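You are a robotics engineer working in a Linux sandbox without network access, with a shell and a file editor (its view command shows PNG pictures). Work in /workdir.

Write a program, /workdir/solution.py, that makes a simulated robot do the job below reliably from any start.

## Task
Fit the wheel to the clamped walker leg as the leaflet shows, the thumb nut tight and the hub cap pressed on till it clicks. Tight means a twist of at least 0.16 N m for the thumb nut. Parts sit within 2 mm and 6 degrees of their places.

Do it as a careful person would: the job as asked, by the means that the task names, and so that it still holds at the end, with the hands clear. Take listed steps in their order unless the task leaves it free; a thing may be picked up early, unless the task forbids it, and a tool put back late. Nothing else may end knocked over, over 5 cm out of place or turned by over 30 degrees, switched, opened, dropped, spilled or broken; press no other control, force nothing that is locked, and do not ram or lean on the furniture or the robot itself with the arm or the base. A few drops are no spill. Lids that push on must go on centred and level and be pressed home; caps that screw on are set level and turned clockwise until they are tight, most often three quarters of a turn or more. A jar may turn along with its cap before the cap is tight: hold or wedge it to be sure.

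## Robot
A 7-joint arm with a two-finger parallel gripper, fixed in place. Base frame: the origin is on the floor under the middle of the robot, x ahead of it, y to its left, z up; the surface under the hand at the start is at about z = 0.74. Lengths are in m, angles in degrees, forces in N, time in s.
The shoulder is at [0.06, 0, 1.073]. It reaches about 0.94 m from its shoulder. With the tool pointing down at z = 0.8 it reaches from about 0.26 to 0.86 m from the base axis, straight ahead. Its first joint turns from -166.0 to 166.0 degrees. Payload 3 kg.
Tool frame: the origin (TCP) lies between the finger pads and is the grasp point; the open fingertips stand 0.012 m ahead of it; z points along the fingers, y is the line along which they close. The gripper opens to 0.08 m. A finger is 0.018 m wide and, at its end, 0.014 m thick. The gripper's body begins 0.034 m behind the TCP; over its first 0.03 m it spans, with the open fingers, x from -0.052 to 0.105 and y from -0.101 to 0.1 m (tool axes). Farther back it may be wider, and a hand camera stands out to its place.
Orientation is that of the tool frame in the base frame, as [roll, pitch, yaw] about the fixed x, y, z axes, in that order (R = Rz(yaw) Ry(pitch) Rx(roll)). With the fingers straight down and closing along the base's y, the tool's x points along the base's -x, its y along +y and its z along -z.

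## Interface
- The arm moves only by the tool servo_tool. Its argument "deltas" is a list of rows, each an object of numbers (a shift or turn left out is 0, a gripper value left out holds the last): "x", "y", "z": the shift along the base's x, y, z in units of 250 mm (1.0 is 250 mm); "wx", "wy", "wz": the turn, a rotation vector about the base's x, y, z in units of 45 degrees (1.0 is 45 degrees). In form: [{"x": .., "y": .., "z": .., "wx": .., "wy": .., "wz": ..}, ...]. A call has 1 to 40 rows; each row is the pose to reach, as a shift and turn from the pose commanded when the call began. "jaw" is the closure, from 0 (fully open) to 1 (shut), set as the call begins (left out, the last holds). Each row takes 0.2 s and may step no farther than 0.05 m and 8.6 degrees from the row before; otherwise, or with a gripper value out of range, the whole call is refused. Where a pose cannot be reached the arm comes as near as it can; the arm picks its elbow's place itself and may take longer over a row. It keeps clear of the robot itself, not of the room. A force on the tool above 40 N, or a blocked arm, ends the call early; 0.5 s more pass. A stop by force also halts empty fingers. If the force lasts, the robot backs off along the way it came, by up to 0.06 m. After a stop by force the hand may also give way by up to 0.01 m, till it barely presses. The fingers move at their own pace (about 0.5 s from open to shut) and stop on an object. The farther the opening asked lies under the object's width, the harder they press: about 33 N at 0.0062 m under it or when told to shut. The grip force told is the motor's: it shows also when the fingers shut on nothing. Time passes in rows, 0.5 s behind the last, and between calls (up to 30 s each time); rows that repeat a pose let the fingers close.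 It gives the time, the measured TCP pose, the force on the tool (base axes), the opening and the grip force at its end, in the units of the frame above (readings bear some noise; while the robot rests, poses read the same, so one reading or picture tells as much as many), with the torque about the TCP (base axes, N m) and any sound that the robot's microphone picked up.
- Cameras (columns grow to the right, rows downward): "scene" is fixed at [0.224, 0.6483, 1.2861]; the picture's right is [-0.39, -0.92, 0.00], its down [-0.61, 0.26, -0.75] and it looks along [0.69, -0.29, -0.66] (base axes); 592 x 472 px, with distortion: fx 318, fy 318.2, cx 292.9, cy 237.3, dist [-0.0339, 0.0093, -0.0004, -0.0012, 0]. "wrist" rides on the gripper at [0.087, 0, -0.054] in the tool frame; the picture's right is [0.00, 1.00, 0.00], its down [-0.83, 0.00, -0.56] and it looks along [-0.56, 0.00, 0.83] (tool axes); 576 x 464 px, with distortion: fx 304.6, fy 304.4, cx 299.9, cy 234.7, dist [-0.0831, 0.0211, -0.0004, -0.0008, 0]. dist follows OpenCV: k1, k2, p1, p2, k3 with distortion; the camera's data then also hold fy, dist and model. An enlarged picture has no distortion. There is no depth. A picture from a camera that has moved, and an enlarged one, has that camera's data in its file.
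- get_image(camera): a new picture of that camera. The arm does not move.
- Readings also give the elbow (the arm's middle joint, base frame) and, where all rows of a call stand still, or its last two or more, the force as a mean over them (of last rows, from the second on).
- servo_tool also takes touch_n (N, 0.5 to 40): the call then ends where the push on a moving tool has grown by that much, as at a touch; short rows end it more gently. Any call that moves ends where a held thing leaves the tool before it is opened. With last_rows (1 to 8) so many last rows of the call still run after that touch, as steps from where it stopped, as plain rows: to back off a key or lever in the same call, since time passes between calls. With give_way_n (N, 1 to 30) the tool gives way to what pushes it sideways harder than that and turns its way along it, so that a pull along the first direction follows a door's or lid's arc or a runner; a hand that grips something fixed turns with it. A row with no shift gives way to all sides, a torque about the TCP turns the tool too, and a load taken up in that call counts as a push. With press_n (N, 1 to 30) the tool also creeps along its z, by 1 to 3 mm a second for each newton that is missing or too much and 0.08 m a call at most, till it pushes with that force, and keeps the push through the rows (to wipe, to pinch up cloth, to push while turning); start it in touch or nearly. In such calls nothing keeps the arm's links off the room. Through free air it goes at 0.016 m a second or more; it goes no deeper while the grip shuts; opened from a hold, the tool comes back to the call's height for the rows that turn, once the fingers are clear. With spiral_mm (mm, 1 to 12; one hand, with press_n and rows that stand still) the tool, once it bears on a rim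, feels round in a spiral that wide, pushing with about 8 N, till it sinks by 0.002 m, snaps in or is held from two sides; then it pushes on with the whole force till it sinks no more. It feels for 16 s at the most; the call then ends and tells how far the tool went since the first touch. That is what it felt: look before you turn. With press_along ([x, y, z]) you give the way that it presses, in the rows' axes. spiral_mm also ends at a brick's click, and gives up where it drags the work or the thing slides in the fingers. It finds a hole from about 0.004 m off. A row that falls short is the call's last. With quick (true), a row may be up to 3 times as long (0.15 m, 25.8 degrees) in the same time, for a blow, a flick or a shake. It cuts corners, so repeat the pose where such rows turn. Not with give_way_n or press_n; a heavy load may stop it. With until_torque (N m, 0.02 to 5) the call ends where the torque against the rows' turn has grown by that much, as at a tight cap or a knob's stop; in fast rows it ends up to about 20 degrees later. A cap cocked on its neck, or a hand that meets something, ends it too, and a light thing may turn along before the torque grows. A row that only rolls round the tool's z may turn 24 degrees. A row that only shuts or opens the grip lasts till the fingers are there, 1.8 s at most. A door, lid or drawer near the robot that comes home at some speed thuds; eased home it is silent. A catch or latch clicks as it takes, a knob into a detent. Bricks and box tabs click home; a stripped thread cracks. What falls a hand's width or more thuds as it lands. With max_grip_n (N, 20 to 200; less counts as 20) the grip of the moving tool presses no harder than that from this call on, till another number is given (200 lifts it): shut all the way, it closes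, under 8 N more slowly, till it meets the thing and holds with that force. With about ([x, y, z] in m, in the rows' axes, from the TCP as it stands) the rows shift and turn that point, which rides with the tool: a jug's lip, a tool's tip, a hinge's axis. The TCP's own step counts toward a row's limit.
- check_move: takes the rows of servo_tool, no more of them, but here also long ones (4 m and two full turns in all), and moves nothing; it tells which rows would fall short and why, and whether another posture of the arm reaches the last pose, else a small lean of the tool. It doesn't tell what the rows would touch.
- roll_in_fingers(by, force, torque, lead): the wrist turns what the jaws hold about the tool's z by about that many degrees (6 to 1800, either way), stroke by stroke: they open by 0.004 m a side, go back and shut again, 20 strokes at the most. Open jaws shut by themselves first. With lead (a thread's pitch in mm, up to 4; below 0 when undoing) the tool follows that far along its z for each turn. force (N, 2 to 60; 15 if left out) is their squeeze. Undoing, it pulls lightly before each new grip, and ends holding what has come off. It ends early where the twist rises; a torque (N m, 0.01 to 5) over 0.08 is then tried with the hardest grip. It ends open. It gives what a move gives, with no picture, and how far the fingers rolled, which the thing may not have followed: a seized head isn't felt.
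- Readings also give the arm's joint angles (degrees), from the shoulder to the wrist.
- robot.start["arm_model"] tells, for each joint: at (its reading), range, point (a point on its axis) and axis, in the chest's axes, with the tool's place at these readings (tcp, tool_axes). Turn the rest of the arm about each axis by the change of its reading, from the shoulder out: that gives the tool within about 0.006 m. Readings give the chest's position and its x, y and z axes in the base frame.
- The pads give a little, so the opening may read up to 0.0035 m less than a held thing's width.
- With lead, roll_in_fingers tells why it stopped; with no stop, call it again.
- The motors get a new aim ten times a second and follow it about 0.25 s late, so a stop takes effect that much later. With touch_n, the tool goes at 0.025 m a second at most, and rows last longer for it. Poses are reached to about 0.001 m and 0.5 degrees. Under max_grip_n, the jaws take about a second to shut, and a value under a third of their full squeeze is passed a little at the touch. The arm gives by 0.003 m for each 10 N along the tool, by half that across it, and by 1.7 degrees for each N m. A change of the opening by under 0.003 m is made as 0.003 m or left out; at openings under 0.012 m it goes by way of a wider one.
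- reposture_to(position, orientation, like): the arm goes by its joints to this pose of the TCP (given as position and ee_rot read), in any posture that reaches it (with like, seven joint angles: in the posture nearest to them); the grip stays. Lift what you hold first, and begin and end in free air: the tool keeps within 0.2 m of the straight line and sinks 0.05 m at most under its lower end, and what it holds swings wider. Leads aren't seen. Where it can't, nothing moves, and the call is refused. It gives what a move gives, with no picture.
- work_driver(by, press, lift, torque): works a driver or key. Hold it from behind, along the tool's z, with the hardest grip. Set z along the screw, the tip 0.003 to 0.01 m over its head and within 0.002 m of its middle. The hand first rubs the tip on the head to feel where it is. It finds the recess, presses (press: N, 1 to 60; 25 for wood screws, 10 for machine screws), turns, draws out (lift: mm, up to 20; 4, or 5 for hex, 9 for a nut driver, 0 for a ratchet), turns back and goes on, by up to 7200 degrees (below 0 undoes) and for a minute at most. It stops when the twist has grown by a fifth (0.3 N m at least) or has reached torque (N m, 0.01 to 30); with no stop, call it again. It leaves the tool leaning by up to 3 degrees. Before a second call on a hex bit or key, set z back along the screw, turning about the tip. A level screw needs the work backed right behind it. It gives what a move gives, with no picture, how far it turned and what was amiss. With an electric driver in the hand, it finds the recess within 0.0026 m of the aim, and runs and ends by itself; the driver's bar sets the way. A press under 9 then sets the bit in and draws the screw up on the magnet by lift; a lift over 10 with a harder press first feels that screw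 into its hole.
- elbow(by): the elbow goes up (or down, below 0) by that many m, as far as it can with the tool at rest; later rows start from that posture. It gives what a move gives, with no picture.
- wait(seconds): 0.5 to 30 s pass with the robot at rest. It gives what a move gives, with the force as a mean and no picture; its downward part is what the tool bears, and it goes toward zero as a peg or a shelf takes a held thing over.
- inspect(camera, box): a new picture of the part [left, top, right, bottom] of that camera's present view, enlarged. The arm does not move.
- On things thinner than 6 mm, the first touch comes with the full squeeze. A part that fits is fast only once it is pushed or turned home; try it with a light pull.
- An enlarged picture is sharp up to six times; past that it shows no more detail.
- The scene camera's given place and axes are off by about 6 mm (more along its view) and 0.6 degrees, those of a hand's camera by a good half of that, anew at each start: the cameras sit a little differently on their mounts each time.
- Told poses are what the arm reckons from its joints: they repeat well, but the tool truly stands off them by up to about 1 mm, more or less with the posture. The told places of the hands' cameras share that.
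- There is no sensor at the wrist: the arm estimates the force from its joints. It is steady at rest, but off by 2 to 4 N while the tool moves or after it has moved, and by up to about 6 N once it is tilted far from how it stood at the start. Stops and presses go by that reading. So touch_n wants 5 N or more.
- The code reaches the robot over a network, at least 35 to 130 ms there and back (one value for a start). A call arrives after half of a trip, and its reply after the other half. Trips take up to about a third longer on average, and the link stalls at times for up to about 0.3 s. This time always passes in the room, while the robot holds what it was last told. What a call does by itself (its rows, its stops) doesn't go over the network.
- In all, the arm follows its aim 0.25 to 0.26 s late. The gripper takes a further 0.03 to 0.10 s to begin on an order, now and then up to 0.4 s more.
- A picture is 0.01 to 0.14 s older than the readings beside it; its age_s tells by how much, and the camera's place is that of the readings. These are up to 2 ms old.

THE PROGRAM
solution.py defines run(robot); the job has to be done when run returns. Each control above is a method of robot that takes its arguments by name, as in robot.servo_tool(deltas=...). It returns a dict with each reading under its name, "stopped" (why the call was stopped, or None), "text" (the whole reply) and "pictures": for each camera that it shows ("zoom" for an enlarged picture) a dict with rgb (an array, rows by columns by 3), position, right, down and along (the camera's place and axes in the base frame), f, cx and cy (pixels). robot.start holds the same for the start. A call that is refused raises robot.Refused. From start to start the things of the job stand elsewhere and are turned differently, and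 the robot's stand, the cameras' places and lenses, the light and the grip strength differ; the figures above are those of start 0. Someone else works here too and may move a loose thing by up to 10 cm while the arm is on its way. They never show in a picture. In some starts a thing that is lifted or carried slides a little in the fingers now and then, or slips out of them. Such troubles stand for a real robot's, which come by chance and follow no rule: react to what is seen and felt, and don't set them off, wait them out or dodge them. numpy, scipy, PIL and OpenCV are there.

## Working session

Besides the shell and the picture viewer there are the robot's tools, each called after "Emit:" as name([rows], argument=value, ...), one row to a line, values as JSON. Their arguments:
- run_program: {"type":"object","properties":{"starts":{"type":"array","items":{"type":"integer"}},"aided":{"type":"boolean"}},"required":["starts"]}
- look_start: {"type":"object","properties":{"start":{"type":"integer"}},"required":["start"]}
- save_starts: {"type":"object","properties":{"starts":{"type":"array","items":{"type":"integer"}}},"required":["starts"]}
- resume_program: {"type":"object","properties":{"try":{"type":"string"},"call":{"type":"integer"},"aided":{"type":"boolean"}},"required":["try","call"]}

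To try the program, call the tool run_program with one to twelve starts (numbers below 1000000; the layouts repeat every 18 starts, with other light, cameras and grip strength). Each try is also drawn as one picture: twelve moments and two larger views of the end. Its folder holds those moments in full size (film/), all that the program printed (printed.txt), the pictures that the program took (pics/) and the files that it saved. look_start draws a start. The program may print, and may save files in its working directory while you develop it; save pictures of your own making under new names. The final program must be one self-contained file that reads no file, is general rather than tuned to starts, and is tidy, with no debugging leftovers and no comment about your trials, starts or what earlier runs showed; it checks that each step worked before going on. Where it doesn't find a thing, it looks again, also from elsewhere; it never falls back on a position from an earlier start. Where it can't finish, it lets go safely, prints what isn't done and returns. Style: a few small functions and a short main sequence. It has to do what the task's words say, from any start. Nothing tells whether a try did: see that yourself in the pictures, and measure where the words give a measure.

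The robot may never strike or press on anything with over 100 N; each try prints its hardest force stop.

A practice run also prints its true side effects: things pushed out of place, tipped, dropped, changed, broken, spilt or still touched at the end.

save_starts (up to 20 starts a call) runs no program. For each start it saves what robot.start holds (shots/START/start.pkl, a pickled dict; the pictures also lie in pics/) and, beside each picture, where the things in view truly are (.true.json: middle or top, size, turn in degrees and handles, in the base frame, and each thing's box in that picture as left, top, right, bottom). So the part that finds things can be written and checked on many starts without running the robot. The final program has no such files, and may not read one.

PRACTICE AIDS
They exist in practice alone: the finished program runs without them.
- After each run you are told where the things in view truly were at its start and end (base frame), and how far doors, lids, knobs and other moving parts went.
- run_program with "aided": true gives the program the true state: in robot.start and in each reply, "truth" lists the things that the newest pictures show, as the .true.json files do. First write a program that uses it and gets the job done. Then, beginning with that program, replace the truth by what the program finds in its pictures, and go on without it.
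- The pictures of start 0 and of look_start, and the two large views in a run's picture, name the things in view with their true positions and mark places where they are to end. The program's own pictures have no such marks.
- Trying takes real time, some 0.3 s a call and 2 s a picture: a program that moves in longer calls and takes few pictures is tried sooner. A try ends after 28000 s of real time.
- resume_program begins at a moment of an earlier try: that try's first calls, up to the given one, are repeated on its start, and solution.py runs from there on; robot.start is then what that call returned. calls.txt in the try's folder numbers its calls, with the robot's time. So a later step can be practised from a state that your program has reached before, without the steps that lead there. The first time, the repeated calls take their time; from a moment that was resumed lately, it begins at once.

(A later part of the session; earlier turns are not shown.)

View /tmp/m.png

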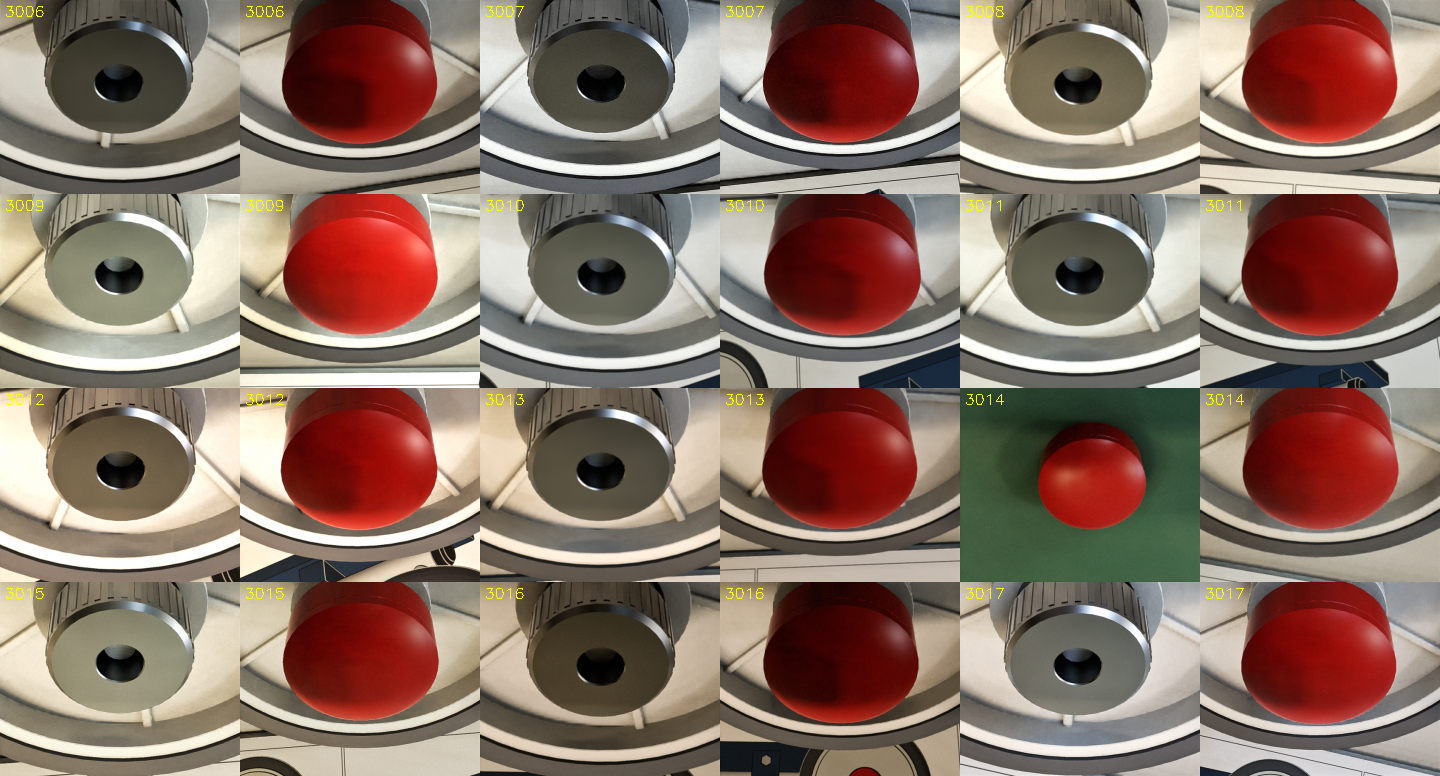

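Emit:
run_program(starts=[3018,3019,3020,3021,3022,3023,45013,77778,123459,500001,654321,999999])

```text
start 3018: the program ran to its end; ended at 583 s after 294 calls; force stops 0; side effects: none; picture: runs/028_start3018/film.png
truly, at the start (base frame, m): spacer sleeve middle [0.53, 0.58, 0.756], turned -91.0 degrees; wheel bearing middle [0.455, 0.32, 0.759], turned -90.0 degrees; walker wheel middle [0.457, 0.693, 0.766], turned 6.0 degrees; wheel bearing middle [0.53, 0.32, 0.759], turned -90.0 degrees; brass washer middle [0.455, 0.395, 0.758], turned -90.0 degrees; thumb nut middle [0.472, 0.456, 0.755], turned 77.0 degrees; hub cap middle [0.527, 0.499, 0.757], turned 73.0 degrees; clamped walker leg middle [0.615, 0.433, 0.806], turned -90.0 degrees; wheel kit board middle [0.53, 0.52, 0.75], turned -90.0 degrees; day cup middle [0.61, 0.126, 0.755], turned -90.0 degrees; day cup middle [0.68, 0.147, 0.755], turned -90.0 degrees
truly, at the end (base frame, m): walker wheel middle [0.616, 0.54, 0.834], turned -24.0 degrees; hub cap middle [0.615, 0.54, 0.868], turned 73.0 degrees; clamped walker leg middle [0.615, 0.433, 0.806], turned -90.0 degrees; wheel kit board middle [0.53, 0.52, 0.75], turned -90.0 degrees; walker wheel leaflet middle [0.846, 0.632, 0.873], turned -82.0 degrees
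The wheel is fitted, the thumb nut is tight and the hub cap has clicked on.

start 3019: the program ran to its end; ended at 543 s after 369 calls; force stops 0; side effects: none; picture: runs/028_start3019/film.png
truly, at the start (base frame, m): spacer sleeve middle [0.731, 0.102, 0.756], turned -27.0 degrees; wheel bearing middle [0.477, -0.025, 0.759], turned -135.0 degrees; walker wheel middle [0.844, 0.196, 0.766], turned -112.0 degrees; wheel bearing middle [0.53, -0.078, 0.759], turned -135.0 degrees; brass washer middle [0.53, 0.028, 0.758], turned -135.0 degrees; thumb nut middle [0.674, 0.11, 0.755], turned 135.0 degrees; hub cap middle [0.642, 0.071, 0.757], turned 136.0 degrees
truly, at the end (base frame, m): walker wheel middle [0.745, 0.018, 0.835], turned -120.0 degrees; wheel bearing middle [0.746, 0.017, 0.852], turned -123.0 degrees; thumb nut middle [0.657, 0.132, 0.757], turned 135.0 degrees; hub cap middle [0.607, 0.069, 0.758], turned 176.0 degrees; wheel kit board middle [0.672, 0.064, 0.752], turned -135.0 degrees; clamped walker leg middle [0.67, -0.059, 0.807], turned -135.0 degrees; walker wheel leaflet middle [0.973, -0.147, 0.873], turned -152.0 degrees
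Another attempt is needed: the wheel is not in the fingers.
Another attempt is needed: the washer would not go over the axle's tip.
Another attempt is needed: the washer is not in the fingers.
Another attempt is needed: the washer is not in the fingers.
Stopped: the washer is not to be found where the hand can take it. Not fitted: washer, thumb nut, hub cap.

start 3020: the program ran to its end; ended at 516 s after 251 calls; force stops 0; side effects: none; picture: runs/028_start3020/film.png
truly, at the start (base frame, m): spacer sleeve middle [0.545, 0.538, 0.756], turned 95.0 degrees; wheel bearing middle [0.505, 0.27, 0.759], turned -90.0 degrees; walker wheel middle [0.504, 0.66, 0.766], turned 103.0 degrees; wheel bearing middle [0.58, 0.27, 0.759], turned -90.0 degrees; brass washer middle [0.505, 0.345, 0.758], turned -90.0 degrees; thumb nut middle [0.548, 0.434, 0.755], turned -171.0 degrees; hub cap middle [0.575, 0.37, 0.757], turned -90.0 degrees; wheel kit board middle [0.58, 0.47, 0.75], turned -90.0 degrees; clamped walker leg middle [0.665, 0.382, 0.806], turned -90.0 degrees
truly, at the end (base frame, m): walker wheel middle [0.665, 0.491, 0.834], turned 83.0 degrees; hub cap middle [0.665, 0.49, 0.868], turned -90.0 degrees; clamped walker leg middle [0.665, 0.383, 0.806], turned -90.0 degrees; wheel kit board middle [0.58, 0.47, 0.75], turned -90.0 degrees; walker wheel leaflet middle [0.904, 0.547, 0.873], turned -73.0 degrees
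The wheel is fitted, the thumb nut is tight and the hub cap has clicked on.

start 3021: the program ran to its end; ended at 588 s after 301 calls; force stops 0; side effects: none; picture: runs/028_start3021/film.png
truly, at the start (base frame, m): spacer sleeve middle [0.53, 0.406, 0.756], turned 19.0 degrees; wheel bearing middle [0.555, 0.22, 0.759], turned -90.0 degrees; walker wheel middle [0.525, 0.626, 0.766], turned -163.0 degrees; wheel bearing middle [0.63, 0.22, 0.759], turned -90.0 degrees; brass washer middle [0.555, 0.295, 0.758], turned -90.0 degrees; thumb nut middle [0.621, 0.427, 0.755], turned -167.0 degrees; hub cap middle [0.629, 0.488, 0.757], turned 141.0 degrees; wheel kit board middle [0.63, 0.42, 0.75], turned -90.0 degrees; clamped walker leg middle [0.715, 0.333, 0.806], turned -90.0 degrees
truly, at the end (base frame, m): walker wheel middle [0.716, 0.44, 0.834], turned -163.0 degrees; hub cap middle [0.715, 0.44, 0.868], turned 141.0 degrees; clamped walker leg middle [0.715, 0.333, 0.806], turned -90.0 degrees; wheel kit board middle [0.63, 0.42, 0.75], turned -90.0 degrees; walker wheel leaflet middle [0.994, 0.439, 0.873], turned -100.0 degrees
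The wheel is fitted, the thumb nut is tight and the hub cap has clicked on.

start 3022: the program ran to its end; ended at 532 s after 265 calls; force stops 0; side effects: none; picture: runs/028_start3022/film.png
truly, at the start (base frame, m): spacer sleeve middle [0.5, 0.415, 0.756], turned -23.0 degrees; wheel bearing middle [0.405, 0.17, 0.759], turned -90.0 degrees; walker wheel middle [0.488, 0.533, 0.766], turned -56.0 degrees; wheel bearing middle [0.48, 0.17, 0.759], turned -90.0 degrees; brass washer middle [0.405, 0.245, 0.758], turned -90.0 degrees; thumb nut middle [0.388, 0.321, 0.755], turned 29.0 degrees; hub cap middle [0.457, 0.329, 0.757], turned -144.0 degrees; day cup middle [0.56, -0.024, 0.755], turned -90.0 degrees; day cup middle [0.56, -0.097, 0.755], turned -90.0 degrees; day cup middle [0.63, -0.003, 0.755], turned -90.0 degrees; day cup middle [0.63, -0.075, 0.755], turned -90.0 degrees; day cup middle [0.56, -0.17, 0.755], turned -90.0 degrees; day cup middle [0.63, -0.147, 0.755], turned -90.0 degrees; timer battery middle [0.71, -0.017, 0.769], turned -90.0 degrees; timer battery middle [0.71, -0.063, 0.769], turned -90.0 degrees; battery block middle [0.71, -0.04, 0.749], turned -90.0 degrees
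truly, at the end (base frame, m): walker wheel middle [0.566, 0.391, 0.834], turned -55.0 degrees; hub cap middle [0.565, 0.39, 0.868], turned -134.0 degrees; clamped walker leg middle [0.565, 0.283, 0.806], turned -90.0 degrees; wheel kit board middle [0.48, 0.37, 0.75], turned -90.0 degrees; walker wheel leaflet middle [0.816, 0.472, 0.873], turned -83.0 degrees
The wheel is fitted, the thumb nut is tight and the hub cap has clicked on.

start 3023: the program ran to its end; ended at 538 s after 264 calls; force stops 0; side effects: none; picture: runs/028_start3023/film.png
truly, at the start (base frame, m): spacer sleeve middle [0.443, 0.497, 0.756], turned 7.0 degrees; wheel bearing middle [0.405, 0.27, 0.759], turned -90.0 degrees; walker wheel middle [0.386, 0.632, 0.766], turned -19.0 degrees; wheel bearing middle [0.48, 0.27, 0.759], turned -90.0 degrees; brass washer middle [0.405, 0.345, 0.758], turned -90.0 degrees; thumb nut middle [0.383, 0.466, 0.755], turned 164.0 degrees; hub cap middle [0.465, 0.444, 0.757], turned 89.0 degrees; day cup middle [0.56, 0.076, 0.755], turned -90.0 degrees; day cup middle [0.56, 0.003, 0.755], turned -90.0 degrees; day cup middle [0.56, -0.07, 0.755], turned -90.0 degrees; day cup middle [0.63, 0.025, 0.755], turned -90.0 degrees; day cup middle [0.63, 0.097, 0.755], turned -90.0 degrees; day cup middle [0.63, -0.047, 0.755], turned -90.0 degrees; timer battery middle [0.71, 0.083, 0.769], turned -90.0 degrees; timer battery middle [0.71, 0.037, 0.769], turned -90.0 degrees; battery block middle [0.71, 0.06, 0.749], turned -90.0 degrees
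truly, at the end (base frame, m): walker wheel middle [0.565, 0.49, 0.834], turned -19.0 degrees; hub cap middle [0.565, 0.49, 0.868], turned 88.0 degrees; clamped walker leg middle [0.565, 0.383, 0.806], turned -90.0 degrees; wheel kit board middle [0.48, 0.47, 0.75], turned -90.0 degrees; walker wheel leaflet middle [0.819, 0.359, 0.873], turned -95.0 degrees
The wheel is fitted, the thumb nut is tight and the hub cap has clicked on.

start 45013: the program ran to its end; ended at 549 s after 279 calls; force stops 0; side effects: none; picture: runs/028_start45013/film.png
truly, at the start (base frame, m): spacer sleeve middle [0.731, 0.102, 0.756], turned -27.0 degrees; wheel bearing middle [0.477, -0.025, 0.759], turned -135.0 degrees; walker wheel middle [0.844, 0.196, 0.766], turned -112.0 degrees; wheel bearing middle [0.53, -0.078, 0.759], turned -135.0 degrees; brass washer middle [0.53, 0.028, 0.758], turned -135.0 degrees; thumb nut middle [0.674, 0.11, 0.755], turned 135.0 degrees; hub cap middle [0.642, 0.071, 0.757], turned 136.0 degrees; wheel kit board middle [0.672, 0.064, 0.75], turned -135.0 degrees
truly, at the end (base frame, m): walker wheel middle [0.746, 0.018, 0.834], turned -123.0 degrees; hub cap middle [0.746, 0.018, 0.868], turned 178.0 degrees; clamped walker leg middle [0.67, -0.058, 0.806], turned -135.0 degrees; wheel kit board middle [0.672, 0.064, 0.75], turned -135.0 degrees; walker wheel leaflet middle [0.973, -0.147, 0.873], turned -152.0 degrees
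The wheel is fitted, the thumb nut is tight and the hub cap has clicked on.

start 77778: the program ran to its end; ended at 541 s after 285 calls; force stops 0; side effects: none; picture: runs/028_start77778/film.png
truly, at the start (base frame, m): spacer sleeve middle [0.529, 0.388, 0.756], turned 49.0 degrees; wheel bearing middle [0.455, 0.22, 0.759], turned -90.0 degrees; walker wheel middle [0.522, 0.63, 0.766], turned -5.0 degrees; wheel bearing middle [0.53, 0.22, 0.759], turned -90.0 degrees; brass washer middle [0.455, 0.295, 0.758], turned -90.0 degrees; thumb nut middle [0.518, 0.502, 0.755], turned 47.0 degrees; hub cap middle [0.525, 0.32, 0.757], turned -90.0 degrees
truly, at the end (base frame, m): walker wheel middle [0.615, 0.44, 0.834], turned -5.0 degrees; hub cap middle [0.615, 0.44, 0.868], turned -90.0 degrees; clamped walker leg middle [0.615, 0.333, 0.806], turned -90.0 degrees; wheel kit board middle [0.53, 0.42, 0.75], turned -90.0 degrees; walker wheel leaflet middle [0.896, 0.491, 0.873], turned -77.0 degrees
Another attempt is needed: the thumb nut is not in the fingers.
The wheel is fitted, the thumb nut is tight and the hub cap has clicked on.

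start 123459: the program ran to its end; ended at 601 s after 304 calls; force stops 0; side effects: none; picture: runs/028_start123459/film.png
truly, at the start (base frame, m): spacer sleeve middle [0.53, 0.406, 0.756], turned 19.0 degrees; wheel bearing middle [0.555, 0.22, 0.759], turned -90.0 degrees; walker wheel middle [0.525, 0.626, 0.766], turned -163.0 degrees; wheel bearing middle [0.63, 0.22, 0.759], turned -90.0 degrees; brass washer middle [0.555, 0.295, 0.758], turned -90.0 degrees; thumb nut middle [0.621, 0.427, 0.755], turned -167.0 degrees; hub cap middle [0.629, 0.488, 0.757], turned 141.0 degrees; day cup middle [0.71, 0.026, 0.755], turned -90.0 degrees; day cup middle [0.71, -0.047, 0.755], turned -90.0 degrees; day cup middle [0.71, -0.12, 0.755], turned -90.0 degrees
truly, at the end (base frame, m): walker wheel middle [0.715, 0.44, 0.834], turned -163.0 degrees; hub cap middle [0.715, 0.44, 0.868], turned 141.0 degrees; clamped walker leg middle [0.715, 0.333, 0.806], turned -90.0 degrees; wheel kit board middle [0.63, 0.42, 0.75], turned -90.0 degrees; walker wheel leaflet middle [0.994, 0.438, 0.873], turned -100.0 degrees
Another attempt is needed: the spacer sleeve is not in the fingers.
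Another attempt is needed: the thumb nut is not in the fingers.
The wheel is fitted, the thumb nut is tight and the hub cap has clicked on.

start 500001: the program ran to its end; ended at 579 s after 282 calls; force stops 0; side effects: none; picture: runs/028_start500001/film.png
truly, at the start (base frame, m): spacer sleeve middle [0.53, 0.406, 0.756], turned 19.0 degrees; wheel bearing middle [0.555, 0.22, 0.759], turned -90.0 degrees; walker wheel middle [0.525, 0.626, 0.766], turned -163.0 degrees; wheel bearing middle [0.63, 0.22, 0.759], turned -90.0 degrees; brass washer middle [0.555, 0.295, 0.758], turned -90.0 degrees; thumb nut middle [0.621, 0.427, 0.755], turned -167.0 degrees; hub cap middle [0.629, 0.488, 0.757], turned 141.0 degrees; day cup middle [0.71, -0.047, 0.755], turned -90.0 degrees; day cup middle [0.71, 0.026, 0.755], turned -90.0 degrees; day cup middle [0.71, -0.12, 0.755], turned -90.0 degrees; day cup middle [0.78, -0.025, 0.755], turned -90.0 degrees
truly, at the end (base frame, m): walker wheel middle [0.715, 0.44, 0.834], turned -163.0 degrees; hub cap middle [0.715, 0.441, 0.868], turned 142.0 degrees; clamped walker leg middle [0.715, 0.333, 0.806], turned -90.0 degrees; wheel kit board middle [0.63, 0.42, 0.75], turned -90.0 degrees; walker wheel leaflet middle [0.994, 0.439, 0.873], turned -100.0 degrees
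The wheel is fitted, the thumb nut is tight and the hub cap has clicked on.

start 654321: the program ran to its end; ended at 594 s after 293 calls; force stops 0; side effects: none; picture: runs/028_start654321/film.png
truly, at the start (base frame, m): spacer sleeve middle [0.45, 0.546, 0.756], turned -179.0 degrees; wheel bearing middle [0.355, 0.37, 0.759], turned -90.0 degrees; walker wheel middle [0.329, 0.746, 0.766], turned 160.0 degrees; wheel bearing middle [0.43, 0.37, 0.759], turned -90.0 degrees; brass washer middle [0.355, 0.445, 0.758], turned -90.0 degrees; thumb nut middle [0.385, 0.529, 0.755], turned -63.0 degrees; hub cap middle [0.427, 0.617, 0.757], turned 128.0 degrees
truly, at the end (base frame, m): walker wheel middle [0.515, 0.59, 0.834], turned 140.0 degrees; hub cap middle [0.515, 0.59, 0.868], turned 127.0 degrees; clamped walker leg middle [0.515, 0.483, 0.806], turned -90.0 degrees; wheel kit board middle [0.43, 0.57, 0.75], turned -90.0 degrees; walker wheel leaflet middle [0.796, 0.493, 0.873], turned -89.0 degrees
Another attempt is needed: the spacer sleeve is not in the fingers.
The wheel is fitted, the thumb nut is tight and the hub cap has clicked on.

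start 999999: the program ran to its end; ended at 524 s after 252 calls; force stops 0; side effects: none; picture: runs/028_start999999/film.png
truly, at the start (base frame, m): spacer sleeve middle [0.433, 0.449, 0.756], turned -169.0 degrees; wheel bearing middle [0.555, 0.23, 0.759], turned -45.0 degrees; walker wheel middle [0.385, 0.562, 0.766], turned -67.0 degrees; wheel bearing middle [0.608, 0.283, 0.759], turned -45.0 degrees; brass washer middle [0.502, 0.283, 0.758], turned -45.0 degrees; thumb nut middle [0.426, 0.319, 0.755], turned 61.0 degrees; hub cap middle [0.489, 0.413, 0.757], turned -76.0 degrees
truly, at the end (base frame, m): walker wheel middle [0.513, 0.499, 0.834], turned -67.0 degrees; hub cap middle [0.513, 0.498, 0.868], turned -79.0 degrees; clamped walker leg middle [0.589, 0.422, 0.806], turned -45.0 degrees; wheel kit board middle [0.467, 0.424, 0.75], turned -45.0 degrees; walker wheel leaflet middle [0.698, 0.681, 0.873], turned -39.0 degrees
The wheel is fitted, the thumb nut is tight and the hub cap has clicked on.
```

```bash
cd /workdir; ls runs | tail -15; ls runs/028_start3019 runs/028_start3019/pics | head -100; cat runs/028_start3019/printed.txt; wc -l runs/028_start3019/calls.txt
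```

```text
027_start3015
027_start3016
027_start3017
028_start123459
028_start3018
028_start3019
028_start3020
028_start3021
028_start3022
028_start3023
028_start45013
028_start500001
028_start654321
028_start77778
028_start999999
runs/028_start3019:
calls.txt
film
film.png
pics
printed.txt
solution.py

runs/028_start3019/pics:
000_scene.json
000_scene.png
000_wrist.json
000_wrist.png
002_wrist.json
002_wrist.png
005_zoom.json
005_zoom.png
006_zoom.json
006_zoom.png
007_zoom.json
007_zoom.png
008_zoom.json
008_zoom.png
009_zoom.json
009_zoom.png
010_zoom.json
010_zoom.png
013_zoom.json
013_zoom.png
016_zoom.json
016_zoom.png
021_zoom.json
021_zoom.png
026_zoom.json
026_zoom.png
031_zoom.json
031_zoom.png
036_zoom.json
036_zoom.png
038_zoom.json
038_zoom.png
041_zoom.json
041_zoom.png
043_zoom.json
043_zoom.png
044_zoom.json
044_zoom.png
045_zoom.json
045_zoom.png
046_zoom.json
046_zoom.png
047_zoom.json
047_zoom.png
048_zoom.json
048_zoom.png
054_zoom.json
054_zoom.png
063_zoom.json
063_zoom.png
074_zoom.json
074_zoom.png
080_zoom.json
080_zoom.png
089_zoom.json
089_zoom.png
099_zoom.json
099_zoom.png
105_zoom.json
105_zoom.png
113_zoom.json
113_zoom.png
126_zoom.json
126_zoom.png
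134_zoom.json
134_zoom.png
147_zoom.json
147_zoom.png
157_zoom.json
157_zoom.png
159_zoom.json
159_zoom.png
161_zoom.json
161_zoom.png
162_zoom.json
162_zoom.png
164_zoom.json
164_zoom.png
165_zoom.json
165_zoom.png
166_zoom.json
166_zoom.png
167_zoom.json
167_zoom.png
173_zoom.json
173_zoom.png
181_zoom.json
181_zoom.png
191_zoom.json
191_zoom.png
196_zoom.json
Another attempt is needed: the wheel is not in the fingers.
Another attempt is needed: the washer would not go over the axle's tip.
Another attempt is needed: the washer is not in the fingers.
Another attempt is needed: the washer is not in the fingers.
Stopped: the washer is not to be found where the hand can take it. Not fitted: washer, thumb nut, hub cap.
369 runs/028_start3019/calls.txt
```

```bash
cd /workdir; cat src/a_head.py src/c_arm.py src/d_bench.py
```

```text
"""Fit a wheel to the clamped walker leg, in the leaflet's order.

Sleeve, bearing, wheel, bearing, washer, thumb nut and hub cap go on the upright
axle. All of them are round, so each is found by fitting its circles in enlarged
pictures of the hand camera: where it lies, how it sits in the fingers and where
it has come to rest. Lengths are in m and angles in degrees.
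"""
from collections import namedtuple
from contextlib import suppress

import cv2
import numpy as np
from numpy.linalg import norm
from scipy.optimize import least_squares
from scipy.spatial import cKDTree
from scipy.spatial.transform import Rotation

UP = np.array([0.0, 0.0, 1.0])
MM = 0.001

# ---------------------------------------------------------------- the kit

# A round edge: its radius, its depth under the part's top face, and whether
# only the half towards the camera shows.
Ring = namedtuple("Ring", "radius depth near", defaults=(0.0, False))
# A part's place is the middle of its top face. "band" is a ring of that face
# with the given colour, "grip" the height of the TCP over it when gripping.
Part = namedtuple("Part", "name width radius height grip colour band rings")

SLEEVE = Part("spacer sleeve", 19 * MM, 9.5 * MM, 14 * MM, 1 * MM, "black", (5.8 * MM, 8.6 * MM),
              (Ring(9.47 * MM), Ring(5.25 * MM), Ring(9.5 * MM, 13.8 * MM, True)))
BEARING = Part("bearing", 22 * MM, 11 * MM, 7 * MM, 6.5 * MM, "red", (7.2 * MM, 8.6 * MM),
               (Ring(9.43 * MM), Ring(6.27 * MM)))
WHEEL = Part("wheel", 36 * MM, 63.5 * MM, 34 * MM, 1.5 * MM, "grey", (22 * MM, 42 * MM),
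             (Ring(18 * MM), Ring(12.6 * MM), Ring(51.8 * MM, 5.9 * MM), Ring(47.8 * MM, 5.9 * MM)))
WASHER = Part("washer", 24 * MM, 12 * MM, 2 * MM, 8 * MM, "brass", (5.5 * MM, 10.5 * MM),
              (Ring(11.96 * MM), Ring(4.43 * MM)))
NUT = Part("thumb nut", 27 * MM, 13.5 * MM, 13 * MM, 2 * MM, "grey", (5.5 * MM, 11 * MM),
           (Ring(12.52 * MM), Ring(4.38 * MM)))
CAP = Part("hub cap", 35 * MM, 17.6 * MM, 11.2 * MM, 4.7 * MM, "red", (0.0, 14 * MM),
           (Ring(17.55 * MM), Ring(17.55 * MM, 11.2 * MM, True)))
LOOSE_PARTS = (WHEEL, CAP, BEARING, WASHER, NUT, SLEEVE)  # the easiest to tell first
FASTENERS = (NUT, CAP)

# The leaflet's steps, each with the height of the part's place over the axle's tip.
Step = namedtuple("Step", "name part seat")
STEPS = (Step("spacer sleeve", SLEEVE, -49.2 * MM), Step("lower bearing", BEARING, -42.2 * MM),
         Step("wheel", WHEEL, -13.1 * MM), Step("upper bearing", BEARING, -11.3 * MM),
         Step("washer", WASHER, -9.3 * MM), Step("thumb nut", NUT, 4.6 * MM),
         Step("hub cap", CAP, 6.9 * MM))
WHEEL_STEP = STEPS[2]

AXLE_RINGS = (Ring(3.03 * MM), Ring(9.08 * MM, 63.3 * MM))  # the tip and the collar
AXLE_RADIUS = 4 * MM
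AXLE_HEIGHT = 115 * MM             # of its tip over the board
PEG_HEIGHT = 7 * MM                # the bearings and the washer lie on pegs
BOARD_SIZE = np.array([0.54, 0.29])
BOARD_THICKNESS = 9 * MM
AXLE_ON_BOARD = np.array([0.02, -0.085])
# Plate, tube and clamps: (from, to) along the leg from the axle, half width, height.
LEG_BOXES = ((-0.215, 0.035, 0.040, 0.012), (-0.250, 0.028, 0.014, 0.052),
             (-0.195, -0.080, 0.032, 0.063))
THREAD_PITCH_MM = 1.25
TIGHT_NM = 0.16
NUT_GRIP_N = 34                    # lets the fingers slide round the tight nut rather than strip it
SEAT_TOLERANCE = 1.6 * MM

# ---------------------------------------------------------------- the hand

FINGERTIP = 12.4 * MM              # ahead of the TCP
PALM = 34 * MM                     # behind the TCP
# Body, rear bracket, camera and wrist as (low corner, high corner) in tool axes.
HAND_BOXES = (((-0.023, -0.102, -0.100), (0.023, 0.102, -0.034)),
              ((-0.053, -0.020, -0.090), (-0.023, 0.020, -0.044)),
              ((0.068, -0.016, -0.085), (0.106, 0.016, -0.046)),
              ((-0.050, -0.080, -0.140), (0.080, 0.050, -0.104)))
WRIST = 0.207                      # the wrist joint behind the TCP
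EASY_REACH = 0.775                 # of the wrist from the first joint's axis, fingers down
WOUND_UP = 135                     # of the first joint: the arm has little room left to turn
GRIP_ROOM = 13 * MM                # the jaws open this much wider than a part
LOOK_HEIGHT = 75 * MM              # of the TCP over a part for a close look


class Stuck(Exception):
    """The job cannot go on."""


class Missed(Exception):
    """This attempt at a step failed; another may succeed."""


# ---------------------------------------------------------------- geometry

def unit(vector):
    return vector / norm(vector)


def heading(vector):
    return np.degrees(np.arctan2(vector[1], vector[0]))


def wrapped(angle):
    return (angle + 180) % 360 - 180


def turn(axis, angle):
    return Rotation.from_rotvec(np.asarray(axis) * angle, degrees=True).as_matrix()


def tilt_of(axis):
    return np.degrees(np.arccos(np.clip(axis[2], -1, 1)))


def frame_on(axis):
    """The least rotation that takes the vertical to this axis."""
    normal = np.cross(UP, axis)
    return turn(unit(normal), tilt_of(axis)) if norm(normal) > 1e-9 else np.eye(3)


def pointing_down(yaw, lean=0.0):
    """Tool axes with the camera looking along yaw and the wrist leant to the camera's side."""
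    return turn(UP, yaw) @ turn([0, 1, 0], -lean) @ np.diag([-1.0, 1.0, -1.0])


def at_height(point, z):
    return np.array([point[0], point[1], z])


def apart(first, second):
    """The level distance between places."""
    return norm((first - second)[..., :2], axis=-1)


def circle(count, axis=UP):
    """Unit vectors all round an axis."""
    angles = np.linspace(0, 2 * np.pi, count, endpoint=False)
    return np.column_stack([np.cos(angles), np.sin(angles)]) @ frame_on(axis)[:, :2].T


def disc(centre, radius):
    return np.vstack([centre + r * circle(48) for r in np.arange(radius, 0, -6 * MM)])


# ---------------------------------------------------------------- arm and camera

class Arm:
    """Moves the tool to poses in the base frame and keeps the latest readings."""

    def __init__(self, robot):
        self.robot = robot
        self.shoulder = np.add(robot.start["chest position"], robot.start["arm_model"]["point"][0])
        self.holding = None
        self.read(robot.start)
        self.aim_here()

    def read(self, reply):
        self.reply = reply
        self.place = np.array(reply["position"], float)
        self.axes = Rotation.from_euler("xyz", reply["ee_rot"], degrees=True).as_matrix()
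        self.force = np.array(reply["ft_force"], float)
        self.opening = reply["grip_width"]

    def aim_here(self):
        self.aim, self.aim_axes = self.place, self.axes

    def row(self, place, axes):
        rotation = Rotation.from_matrix(axes @ self.aim_axes.T).as_rotvec(degrees=True)
        values = np.r_[(place - self.aim) / 0.25, rotation / 45]
        return dict(zip(("x", "y", "z", "wx", "wy", "wz"), values.tolist()))

    def follow(self, poses, **options):
        """Run through poses; tells whether the tool got to the last one."""
        for first in range(0, len(poses), 16):
            batch = poses[first:first + 16]
            self.read(self.robot.servo_tool(deltas=[self.row(*pose) for pose in batch], **options))
            self.aim, self.aim_axes = batch[-1]
            cut_short = self.reply["stopped"] or "short by" in self.reply["text"]
            if cut_short:
                self.aim_here()
            self.check_hold()
            if cut_short:
                return False
        return True

    def move(self, place, axes=None, step=0.035, rest=0, **options):
        """Go straight to a pose in rows of this step, and rest there for some rows."""
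        axes = self.aim_axes if axes is None else axes
        shift = place - self.aim
        rotation = Rotation.from_matrix(axes @ self.aim_axes.T).as_rotvec(degrees=True)
        count = int(max(norm(shift) / step, norm(rotation) / 8)) + 1
        shares = np.minimum(np.arange(1, count + rest + 1) / count, 1)
        return self.follow([(self.aim + shift * share, turn(rotation, share) @ self.aim_axes)
                            for share in shares], **options)

    def settle(self, place, axes=None):
        """Go to a pose in free air and take out what the arm misses it by."""
        axes = self.aim_axes if axes is None else axes
        self.move(place, axes, rest=2)
        for _ in range(2):
            skew = np.degrees(Rotation.from_matrix(axes @ self.axes.T).magnitude())
            if norm((place - self.place) * [1, 1, 0.5]) < 0.6 * MM and skew < 0.6:
                break
            self.aim_here()
            self.move(place, axes, rest=2)

    def lower(self, z, force, step=2 * MM):
        """Go straight down to this height or till the push grows by force; tells whether it got there."""
        return self.move(at_height(self.aim, z), step=step, touch_n=force)

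    def unwind(self):
        """Draw the hand up and in, where there is room, and take the plain elbow-up posture."""
        out = unit((self.aim - self.shoulder) * [1, 1, 0])
        self.move(at_height(self.aim, self.shoulder[2]))
        self.move(self.shoulder + 0.45 * out, rest=1)
        plain = [heading(out), -15, 0, 135, 0, 60, wrapped(heading(out) - heading(-self.axes[:, 0]))]
        with suppress(self.robot.Refused):
            self.read(self.robot.reposture_to(position=self.place.tolist(), orientation=self.reply["ee_rot"],
                                              like=np.round(plain).tolist()))
            self.aim_here()

    def can_reach(self, *poses):
        reply = self.robot.check_move(deltas=[self.row(*pose) for pose in poses])
        return "would fall short" not in reply["text"]

    def within_reach(self, place):
        """The nearest place at this height that the arm reaches with ease."""
        out = (place - self.shoulder) * [1, 1, 0]
        return place - unit(out) * (norm(out) - np.clip(norm(out), 0.3, EASY_REACH))

    def open_to(self, width):
        self.holding = None
        self.read(self.robot.servo_tool(deltas=[{}] * 2, jaw=float(np.clip(1 - width / 0.08, 0, 1))))

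    def grip(self, part, force=200):
        self.read(self.robot.servo_tool(deltas=[{}] * 5, jaw=1.0, max_grip_n=force))
        self.holding = part
        self.check_hold()

    def check_hold(self):
        part = self.holding
        if part and not -4.5 * MM < self.opening - part.width < 2 * MM:
            self.open_to(max(part.width, self.opening) + GRIP_ROOM)
            raise Missed(f"the {part.name} is not in the fingers")


class Camera:
    """The hand camera, placed by the tool's pose and its own mount."""

    def __init__(self, arm):
        self.arm = arm
        self.lens = arm.robot.start["pictures"]["wrist"]
        place, axes = camera_pose(self.lens)
        self.offset, self.tilt = (place - arm.place) @ arm.axes, arm.axes.T @ axes

    def view(self, picture):
        arm = self.arm
        return View(picture, arm.place + arm.axes @ self.offset, arm.axes @ self.tilt)

    def whole(self):
        return self.view(self.arm.robot.get_image(camera="wrist")["pictures"]["wrist"])

    def enlarged(self, middle, width):
        size = np.array(self.lens["rgb"].shape[1::-1])
        half = np.clip(width / size[0], 1 / 6, 0.95) * size / 2
        middle = np.clip(middle, half, size - half)
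        box = np.round(np.r_[middle - half, middle + half]).astype(int).tolist()
        return self.view(self.arm.robot.inspect(camera="wrist", box=box)["pictures"]["zoom"])

    def close_up(self, point, radius):
        """An enlarged picture of what lies within a radius of a point."""
        view = self.view(self.lens)
        depth = max((point - view.place) @ view.axes[:, 2], 0.05)
        return self.enlarged(view.pixels(point), 2.3 * radius * view.focal[0] / depth)

    def tiles(self):
        """Enlarged pictures that cover the view above the fingers."""
        height, width = self.lens["rgb"].shape[:2]
        return [self.enlarged(np.array([x * width, y * height]), 0.37 * width)
                for y in (0.18, 0.52) for x in (0.5, 0.18, 0.82)]

    def calibrate(self, rings, views, poses, centres):
        """Correct the mount so that views of level rings agree; gives their place, or None."""
        edges = [[ring_edges(view, ring, centre, UP, 0.4 * MM)[0] for ring in rings]
                 for view, centre in zip(views, centres)]
        centre = np.median(centres, axis=0)

        def mount(x):
            return self.offset + x[:3] * 3 * MM, self.tilt @ turn(x[3:6], 0.4)

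        def misfits(x):
            offset, tilt = mount(x)
            parts = []
            for view, (place, axes), found in zip(views, poses, edges):
                view.place, view.axes = place + axes @ offset, axes @ tilt
                parts += [ring_misfit(view, ring, pixels, centre + x[6:] * MM, UP)
                          for ring, pixels in zip(rings, found)]
            return np.concatenate(parts)

        x = least_squares(lambda x: np.r_[misfits(x) / MM, x[:6]], np.zeros(9), loss="soft_l1").x
        misfit = np.percentile(np.abs(misfits(x)), 90)
        if misfit < 0.5 * MM:
            self.offset, self.tilt = mount(x)
            return centre + x[6:] * MM
        return None


# ---------------------------------------------------------------- the bench

# Where to look for parts: along and across the board from its middle, and the swing of the view.
VIEWPOINTS = ((0, 0, 0), (0.08, 0, 40), (-0.08, 0, -40), (0.25, 0, 0),
              (0, 0.15, 0), (0, -0.1, 0), (-0.25, 0, 0))


def board_outline(view, centre, half):
    """Middle, axes and size of the largest green patch; its y axis points away from the leg."""
    step = 2.5 * MM
    grid = plane_grid(centre, np.eye(3), half, step)
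    colours = view.colours(grid)
    green = greenness(colours)
    least = max(0.1, 0.5 * np.median(green[green > 0.11])) if (green > 0.11).any() else 1
    mask = cv2.morphologyEx((green > least).astype(np.uint8), cv2.MORPH_OPEN, np.ones((3, 3)))
    count, labels, stats, _ = cv2.connectedComponentsWithStats(mask)
    if count < 2 or stats[1:, cv2.CC_STAT_AREA].max() * step ** 2 < 0.01:
        return None
    patch = grid[labels == 1 + stats[1:, cv2.CC_STAT_AREA].argmax()][:, :2]
    middle, size, angle = cv2.minAreaRect(patch.astype(np.float32))
    frame = turn(UP, angle if size[0] > size[1] else angle + 90)
    middle = at_height(middle, centre[2])

    def green_at_leg(frame):
        plate = plane_grid(middle + frame @ [*AXLE_ON_BOARD - [0.09, 0], 0], frame, (0.1, 0.025), step)
        return np.mean(greenness(view.colours(plate)) > least)

    return middle, min(frame, frame @ turn(UP, 180), key=green_at_leg), np.sort(size)[::-1]


class Bench:
    """What is known of the work place, and the looking that keeps it up to date."""

    def __init__(self, arm):
        self.arm, self.camera = arm, Camera(arm)
        self.board = np.array([0.0, 0.0, 0.74 + BOARD_THICKNESS])  # the middle of its top
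        self.frame = np.eye(3)                                     # x along the leg, towards the axle
        self.axle = self.board + AXLE_HEIGHT * UP                  # its tip
        self.places = {part: [] for part in LOOSE_PARTS}           # last seen, likeliest first
        self.pegs = []
        self.fitted = []

    @property
    def yaw(self):
        """The yaw at which the camera looks across the board at the leg."""
        return heading(-self.frame[:, 1])

    @property
    def travel_height(self):
        return self.axle[2] + 0.05

    def travel(self, place, axes):
        """Go up, across above everything on the board, and down."""
        arm = self.arm
        if arm.place[2] < self.travel_height - 5 * MM:
            arm.move(at_height(arm.aim, self.travel_height), step=0.025)
        above = at_height(place, max(place[2], self.travel_height))
        arm.move(above, axes, rest=1)
        if abs(arm.reply["joint angles"][0]) > WOUND_UP:
            arm.unwind()
            arm.move(above, axes, rest=1)
        if place[2] < self.travel_height:
            arm.move(place, axes, step=0.025, rest=1)

    def hover(self, point, yaw, height, back=0.0, lean=0.0):
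        """Bring the TCP this high over a point and back from it, to look at it."""
        place = point + height * UP - back * turn(UP, yaw)[:, 0]
        self.travel(self.arm.within_reach(place), pointing_down(yaw, lean))

    def yaw_within_range(self, place, yaw):
        """The nearest yaw that the wrist joint allows at a place."""
        outward = heading(place - self.arm.shoulder)
        return outward + np.clip(wrapped(yaw - outward), -95, 140)

    # -- the board

    def glimpse_board(self, views):
        for view in views:
            outline = board_outline(view, at_height(self.arm.shoulder, self.board[2]), 1.1)
            if outline:
                yield outline

    def find_board(self):
        pictures = self.arm.robot.start["pictures"].values()
        seen = list(self.glimpse_board(View(picture, *camera_pose(picture)) for picture in pictures))
        guesses = [middle for middle, _, size in sorted(seen, key=lambda outline: -outline[2].prod())]
        guesses += [at_height(self.arm.shoulder + 0.6 * turn(UP, angle)[:, 0], self.board[2])
                    for angle in (45, 0, -45, -90, 0, 90)]
        for middle in guesses:
            yaw = heading(middle - self.arm.shoulder)
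            for _ in range(3):
                self.hover(middle, self.yaw_within_range(middle, yaw), 0.36, back=0.11)
                outline = board_outline(self.camera.whole(), middle, 0.5)
                if outline is None:
                    break
                middle, frame, size = outline
                if np.abs(size + 0.008 - BOARD_SIZE).max() < 0.022:  # its edges blur
                    self.board, self.frame = middle, frame
                    self.axle = middle + frame @ [*AXLE_ON_BOARD, AXLE_HEIGHT]
                    return
                yaw = yaw + wrapped(2 * (heading(frame[:, 1]) - yaw)) / 2
        raise Stuck("the kit board is not to be seen")

    # -- loose parts

    def floor_at(self, place):
        """The height of the board, or of the table beside it."""
        on_board = (np.abs((place - self.board) @ self.frame)[:2] < BOARD_SIZE / 2).all()
        return self.board[2] - (0 if on_board else BOARD_THICKNESS)

    def on_leg(self, place):
        along, across, _ = (place - self.axle) @ self.frame
        return any(first < along < last and abs(across) < half for first, last, half, _ in LEG_BOXES)

    def to_fit(self, part):
        """How many of this part are not on the axle yet."""
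        return sum(step.part is part and step not in self.fitted for step in STEPS)

    def lying(self):
        """The loose parts with their likeliest places."""
        return [(part, place) for part in LOOSE_PARTS for place in self.places[part][:self.to_fit(part)]]

    def survey(self, viewpoint=VIEWPOINTS[0], parts=LOOSE_PARTS):
        """Look down on the board, or on a spot beside its middle, and note where these parts lie."""
        along, across, swing = viewpoint
        middle = self.board + self.frame @ [along, across, 0]
        self.hover(middle, self.yaw_within_range(middle, self.yaw + swing), 0.30, back=0.06)
        tiles = self.camera.tiles()
        self.places.update({part: [] for part in parts})
        for part in filter(self.to_fit, parts):
            rest = PEG_HEIGHT if part in (BEARING, WASHER) else 0.0
            found = spot_parts(tiles, part, middle + (rest + part.height) * UP, self.frame, (0.32, 0.2))
            taken = self.lying()
            found.sort(key=lambda place: any(apart(place, spot) < other.radius for other, spot in taken))
            self.places[part] = [place for place in found if not self.on_leg(place)][:self.to_fit(part) + 1]

    def look_closely(self, part, place):
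        """The part, if it lies about here at a height that fits it."""
        seen = find_part(self.camera.close_up(place, part.radius + 16 * MM), part, [(place, UP)], 14 * MM)
        if seen is None:
            return None
        rest = seen.centre[2] - part.height - self.floor_at(seen.centre)
        on_peg = part in (BEARING, WASHER) and abs(rest - PEG_HEIGHT) < 3 * MM
        return seen if on_peg or abs(rest) < 3 * MM else None

    def obstacles(self, besides, fitted):
        """Points on the tops of all things but the one at a place, with these steps done."""
        foot = at_height(self.axle, self.board[2])
        points = [plane_grid(foot + self.frame @ [(first + last) / 2, 0, height], self.frame,
                             ((last - first) / 2, half), 4 * MM).reshape(-1, 3)
                  for first, last, half, height in LEG_BOXES]
        points += [disc(self.axle, AXLE_RADIUS)]
        points += [disc(self.axle + step.seat * UP, step.part.radius) for step in fitted]
        tops = [(part.radius, place) for part, place in self.lying()]
        tops += [(AXLE_RADIUS, peg) for peg in self.pegs]
        points += [disc(place, radius) for radius, place in tops if apart(place, besides) > 10 * MM]
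        return np.vstack(points)

    def free_spot(self, part, near):
        """The nearest place on the board with room all round, out from under the fitted wheel."""
        spots = plane_grid(self.board, self.frame, BOARD_SIZE / 2 - 0.04, 0.01).reshape(-1, 3)
        room = cKDTree(self.obstacles(near, STEPS[:3])[:, :2]).query(spots[:, :2])[0] - part.radius
        good = (apart(spots, self.axle) > 0.145) & (apart(spots, self.arm.shoulder) < EASY_REACH)
        cost = apart(spots, near) + 10 * np.maximum(0.04 - room, 0)
        return at_height(spots[good][cost[good].argmin()], self.board[2] + part.height)

    # -- exact measures

    def sight_from_around(self, place):
        """Views of a bearing from several sides, with the tool's poses and where each puts it."""
        looks = []
        for swing, height, back, lean in ((0, 0.16, -0.06, 0), (0, 0.08, 0, 0), (-45, 0.08, 0, 0),
                                          (0, 0.12, 0.06, 22), (90, 0.08, 0, 0)):
            self.hover(place, self.yaw_within_range(place, self.yaw + swing), height, back, lean)
            view = self.camera.close_up(place, 0.025)
            seen = find_part(view, BEARING, [(place, UP)], 0.014)
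            if seen is None:
                return None
            place = seen.centre
            looks.append((view, (self.arm.place, self.arm.axes), place))
        return looks

    def calibrate_camera(self):
        """Find how the camera sits on the hand, and the board's height."""
        for viewpoint in VIEWPOINTS:
            self.survey(viewpoint)
            for place in self.places[BEARING][:2]:
                looks = self.sight_from_around(place)
                top = self.camera.calibrate(BEARING.rings, *zip(*looks)) if looks else None
                if top is not None:
                    rise = top[2] - BEARING.height - self.board[2]
                    rise -= PEG_HEIGHT if rise > PEG_HEIGHT / 2 else 0
                    self.board, self.axle = self.board + rise * UP, self.axle + rise * UP
                    return
        raise Stuck("no bearing is to be seen clearly")

    def find_axle(self):
        for swings in ((-40, 50, 0), (-20, 25, 70)):
            views = []
            for swing in swings:
                self.hover(self.axle, self.yaw_within_range(self.axle, self.yaw + swing), 0.05)
                views.append(self.camera.close_up(self.axle - 0.03 * UP, 0.042))
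            maps = [ring_scores([view], AXLE_RINGS, self.axle, np.eye(3), 0.02, 0.25 * MM) for view in views]
            found = peaks(maps[0][0], np.mean([scores for _, scores in maps], axis=0), 0.3, 9)
            if found:
                rough = found[0][1]
                self.axle = fit_rings(views, AXLE_RINGS, rough, UP, (2 * MM, 0.05), rough).centre
                return
        raise Stuck("the axle is not to be seen clearly")

    def height_on_axle(self, step):
        """How far above its seat the step's part sits on the axle, or None; follows the axle's tip."""
        part, seat = step.part, self.axle + step.seat * UP
        span = max(part.height - step.seat, 10 * MM)  # up to where it would stand on the tip
        for swing in (0, 45):
            self.hover(self.axle, self.yaw_within_range(self.axle, self.yaw + swing), 0.05)
            view = self.camera.close_up(seat + span / 3 * UP, part.radius + span / 2)
            guesses = [(seat + rise * UP, UP) for rise in np.arange(0, span, 6 * MM)]
            seen = find_part(view, part, guesses, 4 * MM, self.axle)
            if seen and apart(seen.centre, self.axle) < 4 * MM:
                if swing == 0 and part not in FASTENERS:
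                    self.follow_tip(view)
                ray = seen.centre - view.place
                return view.place[2] + ray[2] * apart(self.axle, view.place) / norm(ray[:2]) - seat[2]
        return None

    def follow_tip(self, view):
        """The leg may have shifted a little on the board."""
        found = peaks(*ring_scores([view], AXLE_RINGS[:1], self.axle, np.eye(3), 2.5 * MM, 0.2 * MM), 0.4, 9)
        if found:
            shift = found[0][1] - self.axle
            self.axle = self.axle + shift * (1.0 if norm(shift) > MM else 0.4)
```

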